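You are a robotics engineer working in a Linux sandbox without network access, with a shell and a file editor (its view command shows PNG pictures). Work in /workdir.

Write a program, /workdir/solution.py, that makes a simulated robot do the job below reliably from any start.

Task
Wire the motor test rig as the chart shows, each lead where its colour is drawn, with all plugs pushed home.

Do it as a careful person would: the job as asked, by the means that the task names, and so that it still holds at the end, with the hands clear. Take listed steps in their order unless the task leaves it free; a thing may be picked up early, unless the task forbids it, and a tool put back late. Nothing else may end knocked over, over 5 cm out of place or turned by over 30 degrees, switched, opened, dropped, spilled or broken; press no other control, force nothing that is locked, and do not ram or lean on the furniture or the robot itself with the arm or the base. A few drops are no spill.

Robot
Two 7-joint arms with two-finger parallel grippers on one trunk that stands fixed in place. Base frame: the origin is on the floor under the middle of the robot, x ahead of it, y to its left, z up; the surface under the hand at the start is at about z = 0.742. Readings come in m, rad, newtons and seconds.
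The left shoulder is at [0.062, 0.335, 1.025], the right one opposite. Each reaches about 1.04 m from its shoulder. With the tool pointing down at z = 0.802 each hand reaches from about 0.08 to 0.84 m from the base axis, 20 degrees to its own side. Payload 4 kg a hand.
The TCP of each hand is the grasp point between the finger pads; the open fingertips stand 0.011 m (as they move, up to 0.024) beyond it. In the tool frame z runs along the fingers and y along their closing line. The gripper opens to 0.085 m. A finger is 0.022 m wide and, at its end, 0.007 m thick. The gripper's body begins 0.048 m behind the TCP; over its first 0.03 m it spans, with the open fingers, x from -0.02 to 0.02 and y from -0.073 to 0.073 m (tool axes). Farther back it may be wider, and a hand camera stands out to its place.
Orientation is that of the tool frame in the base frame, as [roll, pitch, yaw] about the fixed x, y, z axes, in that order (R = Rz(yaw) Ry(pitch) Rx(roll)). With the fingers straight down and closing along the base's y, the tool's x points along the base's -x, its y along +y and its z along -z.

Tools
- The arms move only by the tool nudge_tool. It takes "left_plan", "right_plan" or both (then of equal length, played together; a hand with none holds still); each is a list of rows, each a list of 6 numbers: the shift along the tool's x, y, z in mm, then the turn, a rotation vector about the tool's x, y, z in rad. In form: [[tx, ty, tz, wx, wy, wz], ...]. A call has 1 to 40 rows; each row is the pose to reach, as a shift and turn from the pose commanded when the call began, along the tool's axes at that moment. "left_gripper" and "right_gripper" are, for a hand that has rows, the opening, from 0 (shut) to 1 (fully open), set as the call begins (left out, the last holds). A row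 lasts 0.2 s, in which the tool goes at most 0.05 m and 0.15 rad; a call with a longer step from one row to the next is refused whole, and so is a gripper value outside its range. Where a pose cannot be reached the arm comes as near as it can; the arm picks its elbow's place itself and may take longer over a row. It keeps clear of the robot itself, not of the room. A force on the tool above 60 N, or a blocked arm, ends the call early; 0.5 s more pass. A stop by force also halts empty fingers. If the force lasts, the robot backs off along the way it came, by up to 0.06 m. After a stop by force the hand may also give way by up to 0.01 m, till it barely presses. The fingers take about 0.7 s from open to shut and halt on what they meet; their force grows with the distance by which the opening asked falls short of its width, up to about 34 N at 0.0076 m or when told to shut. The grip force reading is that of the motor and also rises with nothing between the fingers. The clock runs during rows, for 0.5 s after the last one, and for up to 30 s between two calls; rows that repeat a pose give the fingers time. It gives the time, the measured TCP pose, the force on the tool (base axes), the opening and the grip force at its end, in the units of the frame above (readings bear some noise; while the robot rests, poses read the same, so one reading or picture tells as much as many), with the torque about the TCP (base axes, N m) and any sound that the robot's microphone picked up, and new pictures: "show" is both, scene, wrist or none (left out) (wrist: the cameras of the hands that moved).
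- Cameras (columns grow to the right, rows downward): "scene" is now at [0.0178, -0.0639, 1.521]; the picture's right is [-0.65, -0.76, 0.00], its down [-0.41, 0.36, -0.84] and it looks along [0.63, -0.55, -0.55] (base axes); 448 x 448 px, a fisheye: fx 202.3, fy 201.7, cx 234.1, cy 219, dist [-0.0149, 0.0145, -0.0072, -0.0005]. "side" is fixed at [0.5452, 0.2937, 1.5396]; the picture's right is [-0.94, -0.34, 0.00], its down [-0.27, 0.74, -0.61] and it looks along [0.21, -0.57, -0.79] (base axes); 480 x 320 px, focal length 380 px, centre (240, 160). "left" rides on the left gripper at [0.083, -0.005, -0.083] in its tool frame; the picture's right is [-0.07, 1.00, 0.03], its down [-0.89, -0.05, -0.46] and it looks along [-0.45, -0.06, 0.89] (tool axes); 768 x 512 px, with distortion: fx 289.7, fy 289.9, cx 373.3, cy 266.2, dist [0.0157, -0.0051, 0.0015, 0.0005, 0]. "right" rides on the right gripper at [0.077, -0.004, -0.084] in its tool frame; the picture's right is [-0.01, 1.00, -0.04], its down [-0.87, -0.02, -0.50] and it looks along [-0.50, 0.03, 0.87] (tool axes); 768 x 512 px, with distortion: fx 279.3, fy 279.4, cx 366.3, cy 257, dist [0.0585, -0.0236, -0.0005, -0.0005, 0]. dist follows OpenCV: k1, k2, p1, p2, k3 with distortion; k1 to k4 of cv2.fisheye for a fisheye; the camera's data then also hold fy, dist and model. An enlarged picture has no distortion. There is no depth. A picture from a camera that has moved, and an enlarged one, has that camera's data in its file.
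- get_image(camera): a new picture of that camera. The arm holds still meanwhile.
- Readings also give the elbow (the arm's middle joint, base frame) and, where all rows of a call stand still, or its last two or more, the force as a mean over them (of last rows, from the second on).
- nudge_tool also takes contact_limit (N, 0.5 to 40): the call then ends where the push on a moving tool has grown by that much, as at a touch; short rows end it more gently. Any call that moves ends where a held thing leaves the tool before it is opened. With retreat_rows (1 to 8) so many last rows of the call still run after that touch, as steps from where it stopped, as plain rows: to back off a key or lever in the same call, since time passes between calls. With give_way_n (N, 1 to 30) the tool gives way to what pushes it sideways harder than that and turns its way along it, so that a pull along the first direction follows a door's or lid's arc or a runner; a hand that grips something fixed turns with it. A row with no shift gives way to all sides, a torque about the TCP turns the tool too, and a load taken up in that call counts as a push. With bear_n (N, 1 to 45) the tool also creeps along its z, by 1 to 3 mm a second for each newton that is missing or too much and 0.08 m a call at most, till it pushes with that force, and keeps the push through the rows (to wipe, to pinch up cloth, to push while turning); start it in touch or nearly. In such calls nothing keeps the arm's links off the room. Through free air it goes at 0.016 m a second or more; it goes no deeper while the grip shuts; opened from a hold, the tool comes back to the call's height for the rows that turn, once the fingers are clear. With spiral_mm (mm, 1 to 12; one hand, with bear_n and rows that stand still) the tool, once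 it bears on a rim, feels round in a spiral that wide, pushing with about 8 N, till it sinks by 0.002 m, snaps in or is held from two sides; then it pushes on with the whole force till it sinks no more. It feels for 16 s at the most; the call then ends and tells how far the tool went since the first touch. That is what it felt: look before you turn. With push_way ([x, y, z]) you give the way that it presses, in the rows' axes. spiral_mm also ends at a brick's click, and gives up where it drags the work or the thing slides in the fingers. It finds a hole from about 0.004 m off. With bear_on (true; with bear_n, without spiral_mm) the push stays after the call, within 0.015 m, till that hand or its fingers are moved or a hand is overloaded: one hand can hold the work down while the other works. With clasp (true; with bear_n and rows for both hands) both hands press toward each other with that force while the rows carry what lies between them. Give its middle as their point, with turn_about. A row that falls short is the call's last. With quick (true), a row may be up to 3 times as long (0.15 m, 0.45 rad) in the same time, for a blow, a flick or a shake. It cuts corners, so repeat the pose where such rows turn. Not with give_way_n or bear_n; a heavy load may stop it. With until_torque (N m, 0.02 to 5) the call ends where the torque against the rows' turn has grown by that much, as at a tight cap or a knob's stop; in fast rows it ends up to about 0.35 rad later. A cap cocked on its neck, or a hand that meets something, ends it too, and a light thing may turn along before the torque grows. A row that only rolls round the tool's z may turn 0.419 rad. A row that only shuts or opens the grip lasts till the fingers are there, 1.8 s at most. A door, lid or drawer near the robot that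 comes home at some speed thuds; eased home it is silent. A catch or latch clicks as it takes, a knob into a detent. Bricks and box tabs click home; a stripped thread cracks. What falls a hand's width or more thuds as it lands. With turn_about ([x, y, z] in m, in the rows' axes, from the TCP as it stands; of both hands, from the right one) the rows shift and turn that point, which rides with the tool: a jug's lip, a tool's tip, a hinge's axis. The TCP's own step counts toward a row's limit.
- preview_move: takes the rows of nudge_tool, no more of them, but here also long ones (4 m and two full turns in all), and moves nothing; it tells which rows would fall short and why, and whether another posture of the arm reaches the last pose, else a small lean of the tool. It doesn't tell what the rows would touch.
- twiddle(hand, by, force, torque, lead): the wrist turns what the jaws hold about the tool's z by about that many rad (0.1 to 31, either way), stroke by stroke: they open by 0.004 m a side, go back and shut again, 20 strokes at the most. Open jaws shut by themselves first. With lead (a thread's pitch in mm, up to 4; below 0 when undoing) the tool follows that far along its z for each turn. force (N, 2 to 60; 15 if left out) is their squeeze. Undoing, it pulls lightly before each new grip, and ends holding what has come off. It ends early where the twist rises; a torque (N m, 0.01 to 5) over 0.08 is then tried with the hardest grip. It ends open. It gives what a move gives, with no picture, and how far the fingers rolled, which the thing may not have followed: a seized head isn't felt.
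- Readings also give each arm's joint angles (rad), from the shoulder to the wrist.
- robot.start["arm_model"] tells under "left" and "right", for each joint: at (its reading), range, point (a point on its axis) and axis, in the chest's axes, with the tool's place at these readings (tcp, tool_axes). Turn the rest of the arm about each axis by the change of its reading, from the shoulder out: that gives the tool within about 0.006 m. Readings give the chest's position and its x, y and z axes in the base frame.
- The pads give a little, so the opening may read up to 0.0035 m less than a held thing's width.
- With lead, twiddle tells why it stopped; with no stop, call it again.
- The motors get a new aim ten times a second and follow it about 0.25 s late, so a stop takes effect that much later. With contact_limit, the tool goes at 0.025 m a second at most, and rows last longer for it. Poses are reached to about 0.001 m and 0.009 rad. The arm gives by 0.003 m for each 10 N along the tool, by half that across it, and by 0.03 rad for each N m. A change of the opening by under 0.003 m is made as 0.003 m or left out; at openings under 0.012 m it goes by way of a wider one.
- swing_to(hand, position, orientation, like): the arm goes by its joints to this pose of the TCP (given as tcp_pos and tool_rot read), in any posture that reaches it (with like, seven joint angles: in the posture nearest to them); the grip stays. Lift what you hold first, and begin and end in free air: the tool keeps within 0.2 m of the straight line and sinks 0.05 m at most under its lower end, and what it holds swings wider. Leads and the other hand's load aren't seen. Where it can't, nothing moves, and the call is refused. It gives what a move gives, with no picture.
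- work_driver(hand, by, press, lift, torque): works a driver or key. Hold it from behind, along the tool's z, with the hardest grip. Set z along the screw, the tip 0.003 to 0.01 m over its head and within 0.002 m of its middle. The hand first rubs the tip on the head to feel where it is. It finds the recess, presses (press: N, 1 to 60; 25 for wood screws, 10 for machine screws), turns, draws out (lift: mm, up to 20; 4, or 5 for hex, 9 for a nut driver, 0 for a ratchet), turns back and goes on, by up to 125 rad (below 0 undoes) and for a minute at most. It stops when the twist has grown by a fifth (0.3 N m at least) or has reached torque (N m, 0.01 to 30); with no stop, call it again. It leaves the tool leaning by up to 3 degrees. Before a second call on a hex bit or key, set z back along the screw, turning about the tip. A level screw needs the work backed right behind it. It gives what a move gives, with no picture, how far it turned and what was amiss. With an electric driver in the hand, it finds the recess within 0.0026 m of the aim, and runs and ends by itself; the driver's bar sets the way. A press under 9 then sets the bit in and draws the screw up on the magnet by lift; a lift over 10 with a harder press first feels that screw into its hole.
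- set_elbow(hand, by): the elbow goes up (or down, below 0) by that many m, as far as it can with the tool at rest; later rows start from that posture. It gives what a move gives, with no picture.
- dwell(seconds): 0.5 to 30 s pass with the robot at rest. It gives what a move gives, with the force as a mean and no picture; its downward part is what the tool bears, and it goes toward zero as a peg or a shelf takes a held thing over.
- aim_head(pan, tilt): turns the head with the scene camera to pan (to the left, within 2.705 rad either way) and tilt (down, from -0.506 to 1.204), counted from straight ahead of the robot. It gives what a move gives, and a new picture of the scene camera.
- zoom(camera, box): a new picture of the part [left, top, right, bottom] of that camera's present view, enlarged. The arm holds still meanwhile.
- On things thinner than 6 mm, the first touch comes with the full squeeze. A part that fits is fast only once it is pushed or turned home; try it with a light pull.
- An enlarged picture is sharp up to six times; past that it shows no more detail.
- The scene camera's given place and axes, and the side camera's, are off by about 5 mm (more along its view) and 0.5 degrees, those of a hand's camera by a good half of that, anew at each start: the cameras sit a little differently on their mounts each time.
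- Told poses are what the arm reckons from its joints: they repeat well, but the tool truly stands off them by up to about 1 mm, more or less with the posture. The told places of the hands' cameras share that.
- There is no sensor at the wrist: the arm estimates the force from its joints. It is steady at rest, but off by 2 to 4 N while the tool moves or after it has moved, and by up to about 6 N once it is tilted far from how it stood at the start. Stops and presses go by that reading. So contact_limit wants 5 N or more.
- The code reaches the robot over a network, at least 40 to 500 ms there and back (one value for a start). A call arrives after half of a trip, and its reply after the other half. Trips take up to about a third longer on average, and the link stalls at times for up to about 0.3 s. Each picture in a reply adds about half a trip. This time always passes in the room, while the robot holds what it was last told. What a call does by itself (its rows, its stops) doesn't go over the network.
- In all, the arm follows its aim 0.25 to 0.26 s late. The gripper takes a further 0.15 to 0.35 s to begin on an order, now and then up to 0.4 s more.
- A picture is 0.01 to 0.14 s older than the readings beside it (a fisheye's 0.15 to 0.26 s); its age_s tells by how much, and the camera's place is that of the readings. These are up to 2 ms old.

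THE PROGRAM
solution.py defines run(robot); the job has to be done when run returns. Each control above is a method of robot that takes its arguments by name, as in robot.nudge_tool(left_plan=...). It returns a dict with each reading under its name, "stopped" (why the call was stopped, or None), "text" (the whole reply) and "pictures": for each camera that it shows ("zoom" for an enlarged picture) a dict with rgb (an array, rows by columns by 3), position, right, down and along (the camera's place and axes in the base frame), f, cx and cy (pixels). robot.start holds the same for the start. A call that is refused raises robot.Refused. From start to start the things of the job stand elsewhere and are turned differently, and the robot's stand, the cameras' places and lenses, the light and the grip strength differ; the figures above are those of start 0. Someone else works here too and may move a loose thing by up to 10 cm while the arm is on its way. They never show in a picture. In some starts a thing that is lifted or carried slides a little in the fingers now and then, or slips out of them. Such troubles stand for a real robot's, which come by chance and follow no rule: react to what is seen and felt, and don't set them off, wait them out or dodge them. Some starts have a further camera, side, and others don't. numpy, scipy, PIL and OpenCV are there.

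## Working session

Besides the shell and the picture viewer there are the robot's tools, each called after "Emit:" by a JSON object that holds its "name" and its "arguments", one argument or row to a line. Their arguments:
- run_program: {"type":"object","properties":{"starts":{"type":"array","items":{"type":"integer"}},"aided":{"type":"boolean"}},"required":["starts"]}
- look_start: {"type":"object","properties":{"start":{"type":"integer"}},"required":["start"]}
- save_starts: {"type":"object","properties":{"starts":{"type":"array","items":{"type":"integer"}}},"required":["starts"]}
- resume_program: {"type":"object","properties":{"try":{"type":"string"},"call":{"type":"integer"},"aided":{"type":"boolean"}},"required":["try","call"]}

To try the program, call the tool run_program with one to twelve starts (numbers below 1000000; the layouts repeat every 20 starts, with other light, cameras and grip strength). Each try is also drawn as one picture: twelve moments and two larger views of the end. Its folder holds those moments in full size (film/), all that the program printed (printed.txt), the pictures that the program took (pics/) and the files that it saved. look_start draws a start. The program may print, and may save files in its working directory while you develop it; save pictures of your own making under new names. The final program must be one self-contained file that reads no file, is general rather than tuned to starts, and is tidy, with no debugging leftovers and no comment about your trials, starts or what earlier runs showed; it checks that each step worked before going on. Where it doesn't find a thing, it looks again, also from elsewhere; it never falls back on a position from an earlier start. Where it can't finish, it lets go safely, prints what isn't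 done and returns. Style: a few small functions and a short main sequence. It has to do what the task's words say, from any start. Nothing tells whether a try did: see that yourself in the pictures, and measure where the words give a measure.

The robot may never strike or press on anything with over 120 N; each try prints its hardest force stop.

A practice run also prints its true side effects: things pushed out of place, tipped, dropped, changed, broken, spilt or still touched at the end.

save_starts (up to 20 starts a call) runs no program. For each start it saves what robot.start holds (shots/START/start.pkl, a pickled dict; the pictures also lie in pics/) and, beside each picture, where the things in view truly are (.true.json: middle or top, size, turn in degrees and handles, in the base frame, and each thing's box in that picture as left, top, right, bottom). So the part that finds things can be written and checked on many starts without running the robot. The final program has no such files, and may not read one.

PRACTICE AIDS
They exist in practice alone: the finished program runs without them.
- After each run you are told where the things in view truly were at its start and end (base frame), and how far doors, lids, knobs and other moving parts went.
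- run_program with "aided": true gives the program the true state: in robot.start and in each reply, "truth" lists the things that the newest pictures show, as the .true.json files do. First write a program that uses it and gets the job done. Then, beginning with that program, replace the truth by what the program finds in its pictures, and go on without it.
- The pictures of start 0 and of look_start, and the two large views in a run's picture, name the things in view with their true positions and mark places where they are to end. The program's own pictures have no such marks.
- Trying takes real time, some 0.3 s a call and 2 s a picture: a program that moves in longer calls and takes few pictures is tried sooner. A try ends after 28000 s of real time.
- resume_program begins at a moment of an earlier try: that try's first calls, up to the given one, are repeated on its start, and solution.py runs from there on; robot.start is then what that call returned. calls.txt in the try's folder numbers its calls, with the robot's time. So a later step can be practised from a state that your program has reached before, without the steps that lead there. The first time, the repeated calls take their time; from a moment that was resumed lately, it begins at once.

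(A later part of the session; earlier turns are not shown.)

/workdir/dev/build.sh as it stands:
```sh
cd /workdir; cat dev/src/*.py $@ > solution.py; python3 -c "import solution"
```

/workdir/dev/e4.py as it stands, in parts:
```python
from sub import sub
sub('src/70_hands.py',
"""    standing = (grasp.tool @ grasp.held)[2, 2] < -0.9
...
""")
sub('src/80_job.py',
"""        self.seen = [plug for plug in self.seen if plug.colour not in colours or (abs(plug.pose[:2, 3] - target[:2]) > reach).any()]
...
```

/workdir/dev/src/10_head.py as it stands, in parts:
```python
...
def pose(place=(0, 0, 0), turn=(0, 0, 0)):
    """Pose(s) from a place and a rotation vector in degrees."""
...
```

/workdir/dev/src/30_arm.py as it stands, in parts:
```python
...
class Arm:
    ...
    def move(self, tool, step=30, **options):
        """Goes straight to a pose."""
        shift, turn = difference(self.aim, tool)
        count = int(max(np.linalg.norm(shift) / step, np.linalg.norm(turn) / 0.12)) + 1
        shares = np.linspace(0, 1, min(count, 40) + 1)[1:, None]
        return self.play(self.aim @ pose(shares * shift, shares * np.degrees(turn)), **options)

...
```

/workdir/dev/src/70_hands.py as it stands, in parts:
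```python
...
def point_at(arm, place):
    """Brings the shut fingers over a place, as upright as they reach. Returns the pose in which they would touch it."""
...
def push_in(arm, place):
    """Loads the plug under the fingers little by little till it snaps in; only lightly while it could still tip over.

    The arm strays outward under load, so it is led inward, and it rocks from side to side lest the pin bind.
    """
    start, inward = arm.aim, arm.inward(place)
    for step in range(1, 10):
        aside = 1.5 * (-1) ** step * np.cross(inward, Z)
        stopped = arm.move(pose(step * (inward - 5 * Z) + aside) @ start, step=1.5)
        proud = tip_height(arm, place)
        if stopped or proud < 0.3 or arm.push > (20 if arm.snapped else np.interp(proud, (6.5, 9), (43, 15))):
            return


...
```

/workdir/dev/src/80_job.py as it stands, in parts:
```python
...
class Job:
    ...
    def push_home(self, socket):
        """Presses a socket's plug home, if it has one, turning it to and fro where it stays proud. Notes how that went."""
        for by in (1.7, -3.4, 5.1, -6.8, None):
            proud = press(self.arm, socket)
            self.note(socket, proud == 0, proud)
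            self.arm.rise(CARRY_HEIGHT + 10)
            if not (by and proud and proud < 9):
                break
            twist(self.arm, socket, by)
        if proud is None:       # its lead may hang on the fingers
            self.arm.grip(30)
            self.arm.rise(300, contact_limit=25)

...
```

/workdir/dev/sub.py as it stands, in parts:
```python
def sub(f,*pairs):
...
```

```bash
cd /workdir/dev; cat src/40_rig.py src/50_plugs.py src/55_looking.py src/60_plan.py | cut -c1-220
```

```text
# ---------------------------------------------------------------- finding the rig

def tints(rgb):
    """Colours with most of their brightness taken out."""
    rgb = np.asarray(rgb, np.float32) + 20
    mean = rgb.mean(-1, keepdims=True)
    return rgb / mean + 0.1 * np.log(mean)


def match_modules(view, frames, background):
    """Seeks the row of coloured modules in the plane of each frame. Returns its likeliest pose and how well it fits."""
    spots = grid(-262.5, 263, -67.5, 83, TOP, 5)
    pattern = np.full(spots.shape, background)
    for left, right, colour in MODULES:
        pattern[(spots[..., 0] >= left) & (spots[..., 0] <= right) & (abs(spots[..., 1] - 10) < 55)] = colour
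    found = []
    for frame in frames:
        area = carry(frame, grid(-900, 900, -400, 400, TOP, 5))
        fit = cv2.matchTemplate(tints(view.colours(area)), tints(pattern), cv2.TM_CCOEFF_NORMED)
        places = area[:fit.shape[0], :fit.shape[1]] - frame[:3, :3] @ spots[0, 0]
        fit[(np.linalg.norm((places - frame[:3, 3]) * [2, 1, 1], axis=-1) > 650) | ~view.shows(places, 20)] = -1
        best = np.unravel_index(fit.argmax(), fit.shape)
        found.append((pose(places[best] - frame[:3, 3]) @ frame, fit[best]))
    return max(found, key=lambda item: item[1])


def find_rig(robot):
    """The rough pose of the rig in the base frame, from the head camera."""
    frames = pose([550, 0, ROUGH_TABLE_HEIGHT], np.outer(range(-170, -9, 2), Z))
    for least, tilt in ((0.65, 0.85), (0.45, 1)):
        for pan in (0, -0.6, 0.6):
            rig, fit = match_modules(head_view(robot, pan, tilt, 0.72), frames, 140)
            if fit > least:
                return rig
    raise Setback('the rig is not in sight')


def line_inks(view, drawing):
    """The shares of red, green and blue that the line drawn from each socket takes out of the paper."""
    strip = logs(view.colours(carry(drawing, grid(-280, 281, -62, -50, TOP, 1)))).mean(0)
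    ink = np.maximum(median_filter(strip, (31, 1)) - strip, 1e-3)
    combs = [np.int_(280 + shift + scale * SOCKETS[:, :1] + np.arange(-4, 5))
             for shift in range(-16, 17, 2) for scale in np.arange(0.92, 1.1, 0.01)]
    comb = max(combs, key=lambda comb: np.sqrt(ink[comb].max((1, 2))).sum())
    return unit([line[line.max(1).argmax()] for line in ink[comb]])


def read_chart(robot, rig):
    """The colour of the lead for each socket. The chart draws the modules to scale, with a line from each socket."""
    for aside, up in ((0, 130), (100, 180), (-100, 180), (0, 60)):
        x, y, z = carry(rig, [aside, 470, up])[0] - 1000 * robot.start['pictures']['scene']['position']
        view = head_view(robot, np.arctan2(y, x), np.arctan2(-z, np.hypot(x, y)), 0.29)
        frames = [view.camera @ pose(view.f / scale * Z, turn * Z) @ pose(turn=180 * X)
                  for scale in np.arange(0.39, 0.54, 0.02) for turn in range(-21, 13, 3)]
        drawing, fit = match_modules(view, frames, 225)
        likeness = line_inks(view, drawing) @ unit(INKS).T
        if fit > 0.5 and likeness.max(1).min() > 0.95 and (np.bincount(likeness.argmax(1)) == 2).all():
            return likeness.argmax(1)
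    raise Setback('the chart could not be read')


def ring_strength(view, area):
    """How much each spot of a level grid of 0.5 mm looks like the middle of a socket's ring."""
    image = logs(view.colours(area))
    radius = np.hypot(*np.mgrid[-22:23, -22:23]) / 2
    bands = [np.clip(half + 0.25 - abs(radius - middle), 0, 0.5) for middle, half in ((3.4, 0.4), (5, 0.5), (7, 0.6), (8.8, 0.6))]
    gap, inner, outer, beyond = (cv2.filter2D(image, -1, band / band.sum()) for band in bands)
    return np.sqrt(np.maximum(((inner - gap) * (outer - beyond)).sum(-1), 0))


def find_rings(view):
    """The sockets that a picture shows, each with the pixel of its middle."""
    patches = {i: socket + grid(-34, 34, -34, 34, 0, 0.5) for i, socket in enumerate(SOCKETS) if view.shows(socket, 40)}
    strengths = {i: ring_strength(view, patch) for i, patch in patches.items()}
    together = sum(cv2.dilate(np.sqrt(s), np.ones((9, 3))) for s in strengths.values()) + np.zeros((136, 136))
    row, column = np.unravel_index(together.argmax(), together.shape)
    near = np.hypot(*(np.indices(together.shape) - [[[row]], [[column]]])) < 12
    rings = []
    for i, strength in strengths.items():
        weight = np.maximum(strength * near - 0.7 * strength[near].max(), 0)
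        if strength[near].max() > 0.2:
            rings.append((SOCKETS[i], view.pixels((patches[i] * weight[..., None]).sum((0, 1)) / weight.sum())))
    return rings


def adjust(arm, sightings):
    """Fits the rig's pose and the camera's seat to the rings seen. Returns their misses in mm."""
    start = arm.rig

    def misses(x):
        arm.rig, arm.mount = start @ pose(x[:3], x[3] * Z), pose(x[4:7], x[7:])
        result = [x[4:7] / 10, x[7:]]
        for view, told, rings in sightings:
            view.camera = np.linalg.inv(arm.rig) @ told @ arm.mount
            result += [(view.pixels(socket) - pixel) * 250 / view.f for socket, pixel in rings]
        return np.concatenate(result)

    return abs(misses(least_squares(misses, np.zeros(10), loss='soft_l1', f_scale=0.4).x)[6:])


def calibrate(arm):
    """Looks at the sockets from several sides, to learn just where the rig stands and how the camera sits."""
    near = np.clip(carry(np.linalg.inv(arm.rig), arm.shoulder)[0, 0], -150, 150)
    sightings = []
    for x, way, up in ((-140, -Z, Y), (140, -Z, Y), (near, -X - Z, X), (near, 0.7 * Y - Z, X), (near, 0.6 * Y - Z, Y),
                       (near, X - Z, -X), (near, 0.3 * Y - Z, -X - Y)):
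        with suppress(Setback):
            view = arm.look(np.array([x, 0, TOP]), way, 240, 95, up)
            sightings.append((view, arm.rig @ view.camera @ np.linalg.inv(arm.mount), find_rings(view)))
            misses = adjust(arm, sightings)
    if len(sightings) < 3 or len(misses) < 24 or np.median(misses) > 0.7:
        raise Setback('the sockets were not made out')
    mat = arm.look(np.array([near, 210, 0]), 0.3 * Y - Z, 280, 110)
    arm.grey = np.median(mat.colours(grid(near - 150, near + 150, 140, 280, 0, 5)), (0, 1))


# ---------------------------------------------------------------- finding plugs

Plug = namedtuple('Plug', 'pose colour fit')
# What counts for each part of a plug's outline: an edge along it, the colour within, the colour without, a bias.
STROKE_WEIGHTS = np.float32([     # for black plugs, for the others
    [(1.7, 1.5, 0.1, -1), (1.6, 1.1, -0.5, -0.7)],      # flank
    [(2.4, 2.9, -1.5, -1.4), (1.8, 2, -2.5, -1.2)],     # end
    [(1.8, 2.9, -1.4, 0), (2.2, 2.1, -2, -0.3)],        # sleeve
    [(1.6, -1.4, 0.9, -0.3), (1.5, -0.7, 0.1, -0.4)],   # pin
    [(-0.7, 0.3, 0, -1.2), (-0.4, 0.4, 0.2, -1.2)],     # inside
    [(-0.9, -0.2, -0.1, -0.2), (-0.7, -0.1, 0, -0.2)],  # past a flank's corner
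    [(-1.3, -0.3, 0.2, -0.4), (-0.9, 0.1, 0.1, -0.3)],  # past an end's corner
    [(0.4, 0.2, 0.2, -0.1), (0.6, 0, 0, -0.1)]])        # the ridge that faces the camera


def colour_masks(rgb, grey, reach):
    """How much each pixel has each of the leads' colours. Black is what is darker than its surroundings within reach."""
    curves = np.dstack([np.interp(range(256), (0, level, 255), (0, 1, 255 / grey.mean())) for level in grey])
    hue, saturation, value = cv2.split(cv2.cvtColor(cv2.LUT(rgb, np.float32(curves)), cv2.COLOR_RGB2HSV))
    vivid = ramp(saturation * value / np.sqrt(value + 0.1), 0.17, 0.3)
    hue = (hue + 60) % 360 - 60
    masks = [vivid * ramp(hue, *HUES[name][:2]) * ramp(hue, *HUES[name][:1:-1]) for name in COLOURS[1:]]
    around = cv2.morphologyEx(value.clip(0.2, 1.1), cv2.MORPH_CLOSE, np.ones((2 * int(reach) + 1,) * 2))
    return np.float32([(1 - vivid) * ramp(value / around, 0.95, 0.4)] + masks)


def edge_field(rgb):
    """The sharp edges of a picture, as complex numbers whose angle is twice that of the edge."""
    detail = cv2.GaussianBlur(logs(rgb), None, 0.9) - cv2.GaussianBlur(logs(rgb), None, 5)
    down, right = np.gradient(detail, axis=(0, 1))
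    field = ((down - 1j * right) ** 2).sum(-1)
    return field / (cv2.dilate(abs(field), np.ones((3, 3))) + 0.003)


def eye_map(edges, scale):
    """How much the edges run round each pixel as they do round the metal eye in a plug's rear end."""
    rows, columns = (np.indices((2 * int(4 * scale) + 1,) * 2) - int(4 * scale)) / scale
    band = ramp(abs(np.hypot(rows, columns) - 2.6), 1.3, 0.7)
    ring = -np.exp(2j * np.arctan2(rows, columns)) * band / band.sum()
    return ramp(np.minimum(*(cv2.filter2D(part(edges), -1, part(ring)) for part in (np.real, np.imag))), 0.075, 0.2)


def outline_strokes():
    """The strokes by which a plug is known: ends, radii, half size of the core, part, and side (0: toward the camera)."""
    flank, end, sleeve, pin, inside, past_flank, past_end, ridge = range(8)
    core = np.array([4.8, 4.8, 13.8])
    edges = [(Z, -13, 0, flank), (Z, 0, 13, flank), (Z, -28, -18, past_flank), (Z, 18, 28, past_flank)]
    edges += [(way, *edge) for way in (X, Y) for edge in ((-4.8, 4.8, end), (-16, -8, past_end), (8, 16, past_end))]
    strokes = [((a * way, b * way), (1.1, 1.1), core * (1 - way), part) for way, a, b, part in edges]
    strokes += [((7.5 * X + SLEEVE * Z, 16 * X + SLEEVE * Z), (3.8, 2.9), 0 * core, sleeve),
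                ((16 * Z, 31 * Z), (1.7, 1.7), 0 * core, pin), ((-12 * Z, 12 * Z), (2, 2), 0 * core, inside)]
    strokes = [stroke + (side,) for stroke in strokes for side in (-1, 1)]
    return [np.float32(column) for column in zip(*strokes, ((-12 * Z, 12 * Z), (1, 1), core * (1 - Z), ridge, 0))]


class Matcher:
    """Tells how well plugs in given poses agree with one picture."""
    ends, radii, cores, parts, sides = outline_strokes()

    def __init__(self, view, grey, target):
        self.view = view
        self.scale = view.f / np.linalg.norm(target - view.camera[:3, 3])       # pixels to a mm
        self.masks = colour_masks(cv2.GaussianBlur(view.rgb, None, 0.7), grey, 12 * self.scale)
        self.edges = edge_field(view.rgb)
        self.eyes = eye_map(self.edges, self.scale)
        self.blurred = {}

    def blurred_by(self, blur):
        """Two harmonics of the edges' angles and the eye map, spread out by so many mm."""
        if blur not in self.blurred:
            both = np.dstack([self.edges, self.edges ** 2 / (abs(self.edges) + 1e-6)]).astype(np.complex64)
            sigma = blur * self.scale
            both = cv2.GaussianBlur(both.view(np.float32), None, sigma) * np.float32(np.hypot(1, sigma))
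            eyes = cv2.dilate(self.eyes, np.ones((2 * int(sigma) + 1,) * 2))
            self.blurred[blur] = both.view(np.complex64).reshape(-1, 2).T.copy(), eyes
        return self.blurred[blur]

    def index(self, at):
        height, width = self.edges.shape
        return (at.imag + 0.5).clip(0, height - 1).astype(int) * width + (at.real + 0.5).clip(0, width - 1).astype(int)

    def sample(self, image, points):
        return image.take(self.index(self.view.pixels(points) @ [1, 1j]))

    def cues(self, poses, colour, blur):
        """For each pose and stroke: the edge along it, the colour within and without, and one; all times its length."""
        sight = np.einsum('ni,nij->nj', poses[:, :3, 3] - self.view.camera[:3, 3], poses[:, :3, :3])[:, None]
        out = unit(np.cross(self.ends[:, 1] - self.ends[:, 0], sight) * self.sides[:, None] - 1e-3 * sight)[:, :, None]
        rim = self.ends + np.sign(out) * self.cores[:, None] + out * self.radii[..., None]
        rim = self.view.pixels(carry(poses, rim.reshape(len(poses), -1, 3))).astype(np.float32).view(np.complex64)
        start, run = rim[:, ::2, 0], rim[:, 1::2, 0] - rim[:, ::2, 0]
        spots = start + run * np.float32([0.1, 0.37, 0.63, 0.9])[:, None, None]
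        way = run / (abs(run) + 1e-6)
        twice, fourfold = self.blurred_by(blur)[0].take(self.index(spots), 1).mean(1)
        edge = np.minimum((twice * way.conj() ** 2 + fourfold * way.conj() ** 4).real / 2, 1)
        step = 1j * way * self.sides * np.float32((0.5 + blur) * self.scale)
        inner, outer = (self.masks[colour].take(self.index(spots + side * step)).mean(0) for side in (1, -1))
        return np.stack([edge, inner, outer, 1 + 0 * edge], -1) * abs(run)[..., None] / self.scale

    def fits(self, poses, colour, blur):
        """About 1 for a plug in plain view, about 0 for the best that clutter gives."""
        outline = (self.cues(poses, colour, blur) * STROKE_WEIGHTS[self.parts.astype(int), min(colour, 1)]).sum((1, 2))
        rear = carry(poses, -15 * Z)[:, 0]
        shown = ramp((unit(rear - self.view.camera[:3, 3]) * poses[:, :3, 2]).sum(1), 0.55, 0.8)
        return outline / 170 + shown * (0.55 * self.sample(self.blurred_by(blur)[1], rear) - 0.2) + 0.3 * min(colour, 1)


def nudged(poses, steps):
    """Poses shifted (three numbers), turned about the outer axes (three) and rolled about their own z (one)."""
    result = pose(turn=steps[..., 3:6]) @ poses @ pose(turn=steps[..., 6:] * Z)
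    result[..., :3, 3] = poses[..., :3, 3] + steps[..., :3]
    return result


def refine(judge, poses, spread, blurs, count=30):
    """Improves each pose by trying others round it (spread: mm and degrees)."""
    rows = np.arange(len(poses))[:, None]
    for blur in blurs:
        steps = RANDOM.normal(size=(len(poses), count, 7)) * spread * blur
        fits = judge(nudged(poses[:, None], steps).reshape(-1, 4, 4), blur).reshape(-1, count)
        poses = nudged(poses, steps[rows, np.argsort(-fits)[:, :count // 10]].mean(1))
    return poses


def best_variants(judge, poses, variants, blur):
    """For each pose the variant that fits best."""
    return poses @ variants[np.argmax([judge(poses @ variant, blur) for variant in variants], 0)]


def best_apart(judge, poses, blur, count, spacing=0):
    """So many of the poses that fit best, no two of them closer than the spacing."""
    poses, kept = poses[np.argsort(-judge(poses, blur))], []
    while len(poses) and len(kept) < count:
        kept.append(poses[0])
        poses = poses[1:][np.linalg.norm(poses[1:, :3, 3] - poses[0, :3, 3], axis=1) >= spacing]
    return np.array(kept)


def ways_round(step):
    """The turns of a plug end for end and about its axis, in steps."""
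    return np.array([pose(turn=flip * X) @ pose(turn=roll * Z) for flip in (0, 180) for roll in range(0, 360, step)])


def plug_judge(matchers, terrain, colour):
    """A function that tells how well plugs in given poses fit all pictures without sinking into the ground."""
    def judge(poses, blur):
        sunk = 4 - terrain.gaps(poses, [-9 * Z, 9 * Z, 11 * X + SLEEVE * Z], 1)
        doubt = 0.05 * (sunk - blur).clip(0, 12) + 0.1 * poses[:, 2, 2].clip(0) ** 2
        return np.mean([matcher.fits(poses, colour, blur) for matcher in matchers], 0) - doubt
    return judge


def patches(matchers, space, colour, count):
    """So many points of a space at which all pictures show most clearly a patch that is wider than a cord."""
    clearness = []
    for matcher in matchers:
        mask = cv2.blur(matcher.masks[colour], (int(10 * matcher.scale),) * 2)
        busy = ramp(cv2.blur(abs(matcher.edges), (int(16 * matcher.scale),) * 2), 0.02, 0.12)
        mask -= (1 - 0.6 * busy) * cv2.erode(mask, np.ones((int(23 * matcher.scale),) * 2))      # ground of the same colour
        clearness.append(matcher.sample(mask, space) * matcher.view.shows(space))
    clearness = np.mean(clearness, 0) + np.min(clearness, 0)
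    return space[np.argsort(-clearness)[:np.clip((clearness > 0.25).sum(), 1, count)]]


def find_plugs(matchers, terrain, space, colour):
    """The likeliest plugs of a colour whose middles lie in a space, from pictures taken from several sides."""
    judge, effort = plug_judge(matchers, terrain, colour), 1 if colour else 3
    axes = np.array([pose(turn=turn * Z) @ pose(turn=tilt * Y) @ pose(turn=90 * Z)
                     for tilt, step in ((90, 20), (115, 24), (140, 36), (162, 72), (180, 360)) for turn in range(0, 360, step)])
    spread = (1, 1, 1.5, 5, 5, 4, 10)
    poses = best_variants(judge, pose(patches(matchers, space, colour, 500 + 700 * effort)), axes, 2)
    for count, spacing, blurs in ((60, 5, (2, 1.5)), (20, 3, (1.2, 1))):
        poses = best_variants(judge, best_apart(judge, poses, blurs[0], count * effort, spacing), ways_round(45), blurs[1])
        poses = refine(judge, poses, spread, blurs)
    found = []
    for rough in best_apart(judge, poses, 1, 2 + effort, 11):
        poses = rough @ ways_round(30)
        for count, blurs in ((8, (1.5, 1)), (3, (1, 0.7, 0.7)), (1, (0.7, 0.5, 0.5, 0.5, 0.3, 0.3))):
            poses = best_apart(judge, refine(judge, poses, spread, blurs), 0.5, count)
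        found.append(Plug(poses[0], colour, judge(poses, 0.5)[0]))
    return distinct(found)


def distinct(plugs):
    """The best of each group of plugs that fill the same place."""
    kept = []
    for plug in sorted(plugs, key=lambda plug: -plug.fit):
        if all((abs(difference(other.pose, plug.pose)[0]) > (9, 9, 22)).any() for other in kept):
            kept.append(plug)
    return kept


def look_round(arm, target, radius):
    """Matchers for pictures of a place from three sides; one of them looks into the gap behind the rig if need be."""
    inward, views = arm.inward(target), []
    aside, third = 0.4 * np.cross(inward, Z), (0.35 if 30 < target[1] < 45 + radius else -0.6) * inward
    for way in (aside, third, -aside, -0.3 * inward):
        with suppress(Setback):
            views.append(arm.look(target, way + RANDOM.uniform(-0.08, 0.08, 3) - Z, 190 + radius, radius, others=views))
        if len(views) == 3:
            return [Matcher(view, arm.grey, target) for view in views]
    raise Setback('a place cannot be looked at from enough sides')


def standing_plug(arm, terrain, colour, place):
    """The plug that is known to stand upright at a place, turned as pictures show it, and points on the cords round it."""
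    matchers = look_round(arm, place, 62)
    poses = pose(place, np.outer(range(0, 360, 4), Z)) @ pose(turn=180 * X)
    best = best_apart(plug_judge(matchers, terrain, colour), poses, 0.7, 1)[0]
    return Plug(best, colour, 1), cord_points(matchers, best)


def cord_points(matchers, plug_pose):
    """Points round a plug where all pictures show something thin in one of the leads' colours."""
    middle = plug_pose[:3, 3]
    space = np.concatenate([middle * [1, 1, 0] + grid(-50, 50, -50, 50, z, 2) for z in np.arange(3, middle[2] + 30, 3)])
    window = np.ones((int(7 * matchers[0].scale),) * 2)
    thin = [[matcher.sample(cv2.morphologyEx(mask, cv2.MORPH_TOPHAT, window), space) for mask in matcher.masks]
            for matcher in matchers]
    points = space[np.min(thin, 0).max(0) > 0.5]
    return points[(abs(carry(np.linalg.inv(plug_pose), points)) > [8, 8, 17]).any(1)]


def free_spot(arm, near):
    """A clear spot on the mat behind the rack, in easy reach of the arm and of a lead that comes from a place."""
    target = np.array([np.clip(near[0], -150, 150), 205, 0])
    matcher = Matcher(arm.look(target, 0.2 * Y - Z, 280, 135), arm.grey, target)
    area = target + grid(-180, 180, -80, 90, 3, 2)
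    free = np.pad(np.uint8(matcher.sample(matcher.masks.max(0), area) < 0.5), 1)
    room = 2 * cv2.distanceTransform(free, cv2.DIST_L2, 5)[1:-1, 1:-1]
    worth = np.minimum(room, 45) + 0.12 * area @ arm.inward(target) - 0.3 * np.linalg.norm(area - near, axis=2).clip(245)
    return area.reshape(-1, 3)[(worth - 99 * (area[..., 1] < 165)).argmax()]


def cord_across(arm, socket):
    """The way to push a cord that lies across a socket, or None where no sharp edge crosses a ring round it."""
    view = arm.look(SOCKETS[socket], -Z, 210, 30)
    spots = np.outer(np.arange(8.5, 11.1, 0.5), np.exp(1j * np.radians(range(0, 360, 2))))
    colours = np.float32(view.colours(SOCKETS[socket] + np.dstack([spots.real, spots.imag, 0 * spots.real])))
    colours = logs(colours + 0.3 * colours.max(2, keepdims=True))
    edges = spots[abs(correlate1d(colours, [1, 0, -3, 0, 3, 0, -1], axis=1, mode='wrap')).max(2) > 1]
    if len(edges) < 8:
        return None
    way = np.sqrt(-((edges - edges.mean()) ** 2).sum())
    return unit([way.real, way.imag, 0]) * np.sign(((edges.mean() + 8j) / way).real)


# ---------------------------------------------------------------- planning

# tool: the pose to grip in; held: the plug's pose in the tool's frame; square: the pads hold its body square to its axis.
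Grasp = namedtuple('Grasp', 'cost tool held opening square')
# socket and seated (the plug's pose in it) are None where the plug has to be laid out afresh first.
Plan = namedtuple('Plan', 'cost grasp socket seated')
COST = attrgetter('cost')
PLAY = 8        # how much wider than what they take the fingers open


def random_grips(plug_pose, count):
    """Poses of the fingertips' middle at random points of a plug, and whether each closes square to its axis."""
    square = RANDOM.random(count) < 0.5
    across = (plug_pose @ pose(turn=np.outer(range(0, 360, 5), Z)))[:, :3, 0]
    line = np.where(square[:, None], RANDOM.choice(across[abs(across[:, 2]) < 0.45], count),
                    unit(unit(RANDOM.normal(size=(count, 3)) * [1, 1, 0]) + RANDOM.normal(0, 0.15, (count, 1)) * Z))
    skeleton = np.r_[np.outer(range(-12, 30, 3), Z), np.outer(range(11, 17), X) + SLEEVE * Z]
    frames = pose(carry(plug_pose, np.where(square[:, None], GRIP * Z, RANDOM.choice(skeleton, count))))
    down = unit(np.cross(line, np.cross(line, Z)))
    frames[:, :3, :3] = np.stack([np.cross(line, down), line, down], 2)
    aside, depth, lean = RANDOM.uniform((-10, 2, -62), (10, 14, 62), (count, 3)).T
    near_upright = np.where(square, 1, RANDOM.uniform(0.2, 0.8, count))
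    return frames @ pose(turn=np.outer(lean * near_upright, Y)) @ pose(np.outer(aside, X) + np.outer(depth * near_upright, Z)), square


def close_on(plug_pose, grips):
    """For each grip: where the plug's middle lies between the pads, its width there, and how poorly it is held."""
    x, y, z = np.moveaxis(carry(np.float32(np.linalg.inv(grips) @ plug_pose), np.float32(PLUG_POINTS)), -1, 0)
    within = np.minimum(11 - abs(x), -z)
    sides = np.array([y, -y])
    reach = sides.max(2, where=within > -2, initial=0)
    touching = ramp(sides - reach[..., None], -2.5, 0) * ramp(within, -1, 2) + 1e-9
    touch = ((x + 1j * z) * touching).sum(2) / touching.sum(2)
    width = reach.sum(0)
    offset = 2 * abs(touch[0] - touch[1]) / (width + 4)
    scant = 2.5 / np.sqrt(1 + touching.sum(2).min(0)) + 8 / (ramp(within, 0, 3).sum(1) + 0.1)
    shallow = 1.5 * ramp((within * touching).max(2).min(0), 3.2, 0.5)
    grazing = 0.8 * ramp(within.max(1, where=(sides > reach[..., None] + 2).any(0), initial=-9), -4.5, -2)
    return (reach[0] - reach[1]) / 2, width, offset + scant + shallow + grazing


def random_grasps(terrain, plug_pose, clutter, count=2000):
    """Those of many random grasps of a plug that keep off the rig; they cost more the more clutter they would catch."""
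    grips, square = random_grips(plug_pose, count)
    play, gaps = RANDOM.uniform(4, PLAY + 4, count).clip(5, PLAY), np.full(count, np.inf)
    for _ in range(2):      # the second time lifted off the ground
        grips = pose(np.outer((1.2 - gaps).clip(0, 15), Z)) @ grips
        middle, width, cost = close_on(plug_pose, grips)
        grips, opening = grips @ pose(np.outer(middle, Y)), width + play
        tools = grips @ pose(np.outer(-fingertip(width), Z))
        gaps = terrain.finger_gaps(tools, opening, 1)
    cost = cost + 0.4 * (PLAY - play)
    clear = np.flatnonzero((gaps > 0.9) & (cost < 7) & (opening < 65))
    cost[clear] += sum(0.5 * (terrain.finger_gaps(tools[clear], opening[clear], margin) < -3) for margin in (3, 5))
    x, y, z = np.moveaxis(carry(np.linalg.inv(tools[clear]), RANDOM.permutation(clutter)[:400]), -1, 0)
    caught = (abs(x) < 12) & (abs(abs(y) - width[clear, None] / 2 - 8) < 7) & (z < fingertip(0) + 1)
    cost[clear] += 4 - 4 * np.exp(-caught.sum(1) * max(len(clutter) / 400, 1) / 50)
    held = np.linalg.inv(tools) @ plug_pose
    skew = abs(held[:, 1, 2]) * np.hypot(held[:, 0, 2], held[:, 2, 2])        # only corners are pinched
    return [Grasp(cost[i] + 2 * skew[i], tools[i], held[i], opening[i], square[i] and abs(held[i, 1, 3]) < 0.3) for i in clear]


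def grasps(terrain, plug_pose, clutter, failed):
    """The best grasps of a plug, one for each way to turn the hand. Those like the tool poses that failed cost more."""
    found = {}
    for grasp in sorted(sum((random_grasps(terrain, plug_pose, clutter) for _ in range(8)), []), key=COST):
        kind = (grasp.square, *np.round(grasp.held[0, :3] * (4 if grasp.square else 1.5)), *np.round(5 * grasp.tool[:2, 2]))
        if kind not in found and terrain.room(grasp.tool) > 5:
            alike = sum(apart(tool, grasp.tool)[0] < 20 and abs(tool[:3, 1] @ grasp.tool[:3, 1]) > 0.9 for tool in failed)
            found[kind] = grasp._replace(cost=grasp.cost + alike)
    return list(found.values())


def reach_cost(arm, tool):
    """How awkward it is for an arm to come down to a pose; infinite if it can't."""
    return max(arm.postures(pose(height * Z) @ tool)[1].min(initial=np.inf) for height in (0, 60))


def insertions(arm, grasp, sockets, leeway=0):
    """The ways to put a plug that is held by its body straight into a socket, all but the last mm of leeway.

    Best are those with the cord to the back and the camera looking down along the pin.
    """
    slant = np.degrees(np.arctan2(grasp.held[0, 2], grasp.held[2, 2]))      # of the pin, toward the camera's side
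    if not grasp.square or not -100 - leeway < slant < 60:
        return
    turns = np.arange(-180, 180, 10)
    for socket in sockets:
        seats = pose(SOCKETS[socket] + 15 * Z, np.outer(turns, Z)) @ facing(0 * Z, -Z, Y)
        tools = pose(leeway * Z) @ seats @ np.linalg.inv(grasp.held)
        room = arm.terrain.room(tools)
        costs = np.minimum((turns / 70) ** 2, 3) + np.interp(slant, (-66, -45, -20, -5, 10, 30), (0, 1, 1, 0, 0, 1.5))
        costs += (ramp(room, 30, 0) + (arm.terrain.finger_gaps(tools, 17, 3) < 3)) / 2
        for i in np.flatnonzero((arm.terrain.finger_gaps(tools, 15, 1) > 0) & (room > 3)):
            cost = costs[i] + 0.6 * reach_cost(arm, tools[i]) + apart(tools[i], grasp.tool)[0] / 300
            yield Plan(cost, grasp, socket, seats[i])


def best_plan(arm, candidates, sockets, detour):
    """The cheapest thing for an arm to do with a plug; laying it out afresh costs the detour."""
    best = Plan(np.inf, None, None, None)
    for grasp in candidates:
        cost = 1.3 * grasp.cost + 0.4 * reach_cost(arm, grasp.tool)
        if cost + 0.5 < best.cost:
            plans = [plan._replace(cost=cost + plan.cost) for plan in insertions(arm, grasp, sockets)]
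            best = min([best, Plan(cost + detour + 1 + grasp.tool[2, 2], grasp, None, None)] + plans, key=COST)
    return best
```

```bash
cd /workdir/dev; cat b6.py; echo ------; cat b5.py; echo -----; cat mkres.py; cat sub.py
```

```text
SOCK = 4
def test(job):
    arm = job.arm; arm.shut = True; job.terrain.chart({0})
    place, inward = SOCKETS[SOCK] + 30 * Z, arm.inward(SOCKETS[SOCK]); across = np.cross(inward, Z)
    tool = point_at(arm, place)
    for name, dz, lead, rock, row in (('now', 5, .2, 1.5, 1.5), ('norock', 5, .2, 0, 1.5), ('plain', 5, 0, 0, 1.5), ('fine', 2, .2, 0, 1), ('finerock', 2, .2, 0.7, 1), ('fineplain', 2, 0, 0, 1)):
        arm.move(pose(-13 * Z) @ tool, step=3, contact_limit=8)
        start = arm.aim; o = []
        for step in range(1, 25):
            stopped = arm.move(pose(step * dz * (lead * inward - Z) + rock * (-1) ** step * across) @ start, step=row)
            F = arm.force @ arm.rig[:3, :3]; d = carry(arm.tool, 24 * Z)[0] - place
            o.append(f"{F[2]:.0f}({F @ inward:.0f},{F @ across:.0f}|{d @ inward:.1f},{d @ across:.1f},{tip_height(arm, place):.1f})" if F[2] > 20 or stopped else f"{F[2]:.0f}")
            if stopped: o.append(stopped.split(' at ')[1][:6])
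            if stopped or arm.push > 48: break
        print(name, *o)
        arm.move(pose(10 * Z) @ tool, step=8)
    raise TimeoutError
------
SOCK, FILLED, SIGN = 4, {0}, -1
def test(job):
    arm = job.arm; arm.shut = True; job.filled = set(FILLED); job.terrain.chart(job.filled); T = []
    def snap(t):
        arm.rise(140)
        v = arm.look(SOCKETS[SOCK] + 10 * Z, 0.5 * Y - 0.3 * X - Z, 210, 45)
        im = np.ascontiguousarray(cv2.resize(v.rgb, (375, 250))[:, 40:335, ::-1]); cv2.putText(im, t, (3, 15), 0, 0.5, (255, 0, 255), 2); T.append(im); cv2.imwrite('seq.png', np.hstack(T))
    snap('start'); old = twist
    globals()['twist'] = lambda a, s, by: (old(a, s, SIGN * by), snap(str(SIGN * by)))
    job.push_home(SOCK)
    raise TimeoutError
-----
# builds solution.py for a resume: mkres.py RUN bodyfile ; body defines test(job)
from ev import *
import os
cal={e['side']:e for e in events(sys.argv[1]) if e['kind']=='cal'}
src=''.join(open(f).read() for f in sorted(glob.glob('/workdir/dev/src/*.py')))
src+='\n\n_CAL='+repr({s:(e['rig'].tolist(),e['mount'].tolist(),e['grey'].tolist()) for s,e in cal.items()})+'\n'+open(sys.argv[2]).read()+'''
def run(robot):
    job = Job(robot); job.chart = np.array([0, 1, 1, 2, 0, 2, 3, 4, 3, 4])
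    for arm in job.arms:
        arm.rig = np.array(list(_CAL.values())[0][0])
        if arm.side in _CAL:
            arm.rig, arm.mount, arm.grey = map(np.array, _CAL[arm.side]); job.arm = arm; job.ready.append(arm)
    test(job)
'''
src=src.replace("self.lens = View(robot.start['pictures'][side])","self.lens = View(_START['pictures'][side])").replace("robot.start['arm_model']","_START['arm_model']").replace("robot.start['pictures'][camera]","_START['pictures'][camera]")
src=src.replace("        self.robot, self.terrain = robot, Terrain()\n","        self.robot, self.terrain = robot, Terrain()\n        _START['pictures'] = {s: robot.get_image(camera=s)['pictures'][s] for s in ('left', 'right')}\n")
am=pickle.load(open('/workdir/shots/0/start.pkl','rb'))['arm_model']
src+='_START='+repr({'arm_model':{s:{'range':np.array(am[s]['range']).tolist()} for s in ('left','right')}})+'\n'
open('/workdir/solution.py','w').write(src+open('/workdir/dev/dbg.py').read())
def sub(f,*pairs):
    p='/workdir/dev/'+f; s=open(p).read()
    for a,b in zip(pairs[::2],pairs[1::2]):
        if isinstance(a,tuple):
            i=s.index(a[0]); j=s.index(a[1],i) if a[1] else len(s); s=s[:i]+b+s[j:]
        else:
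            assert s.count(a)==1,(s.count(a),a); s=s.replace(a,b)
    open(p,'w').write(s)
```

```bash
cd /workdir/dev; mkdir -p old; cp -r src old/src028; python3 - <<'E'
from sub import sub
sub('src/70_hands.py',
"""    for step in range(1, 10):
        aside = 1.5 * (-1) ** step * np.cross(inward, Z)
        stopped = arm.move(pose(step * (inward - 5 * Z) + aside) @ start, step=1.5)
""",
"""    for step in range(1, 23):
        aside = 0.7 * (-1) ** step * np.cross(inward, Z)
        stopped = arm.move(pose(step * (0.4 * inward - 2 * Z) + aside) @ start, step=1)
""",
"""    tool = point_at(arm, place)
    arm.snapped = False
""",
"""    tool = point_at(arm, place)
""")
sub('src/80_job.py',
"""        for by in (1.7, -3.4, 5.1, -6.8, None):
""",
"""        self.arm.snapped = False
        for by in (1.7, -3.4, 5.1, -6.8, None):
""")
E
cd /workdir; sh dev/build.sh dev/dbg.py
```

```text
(no output)
```

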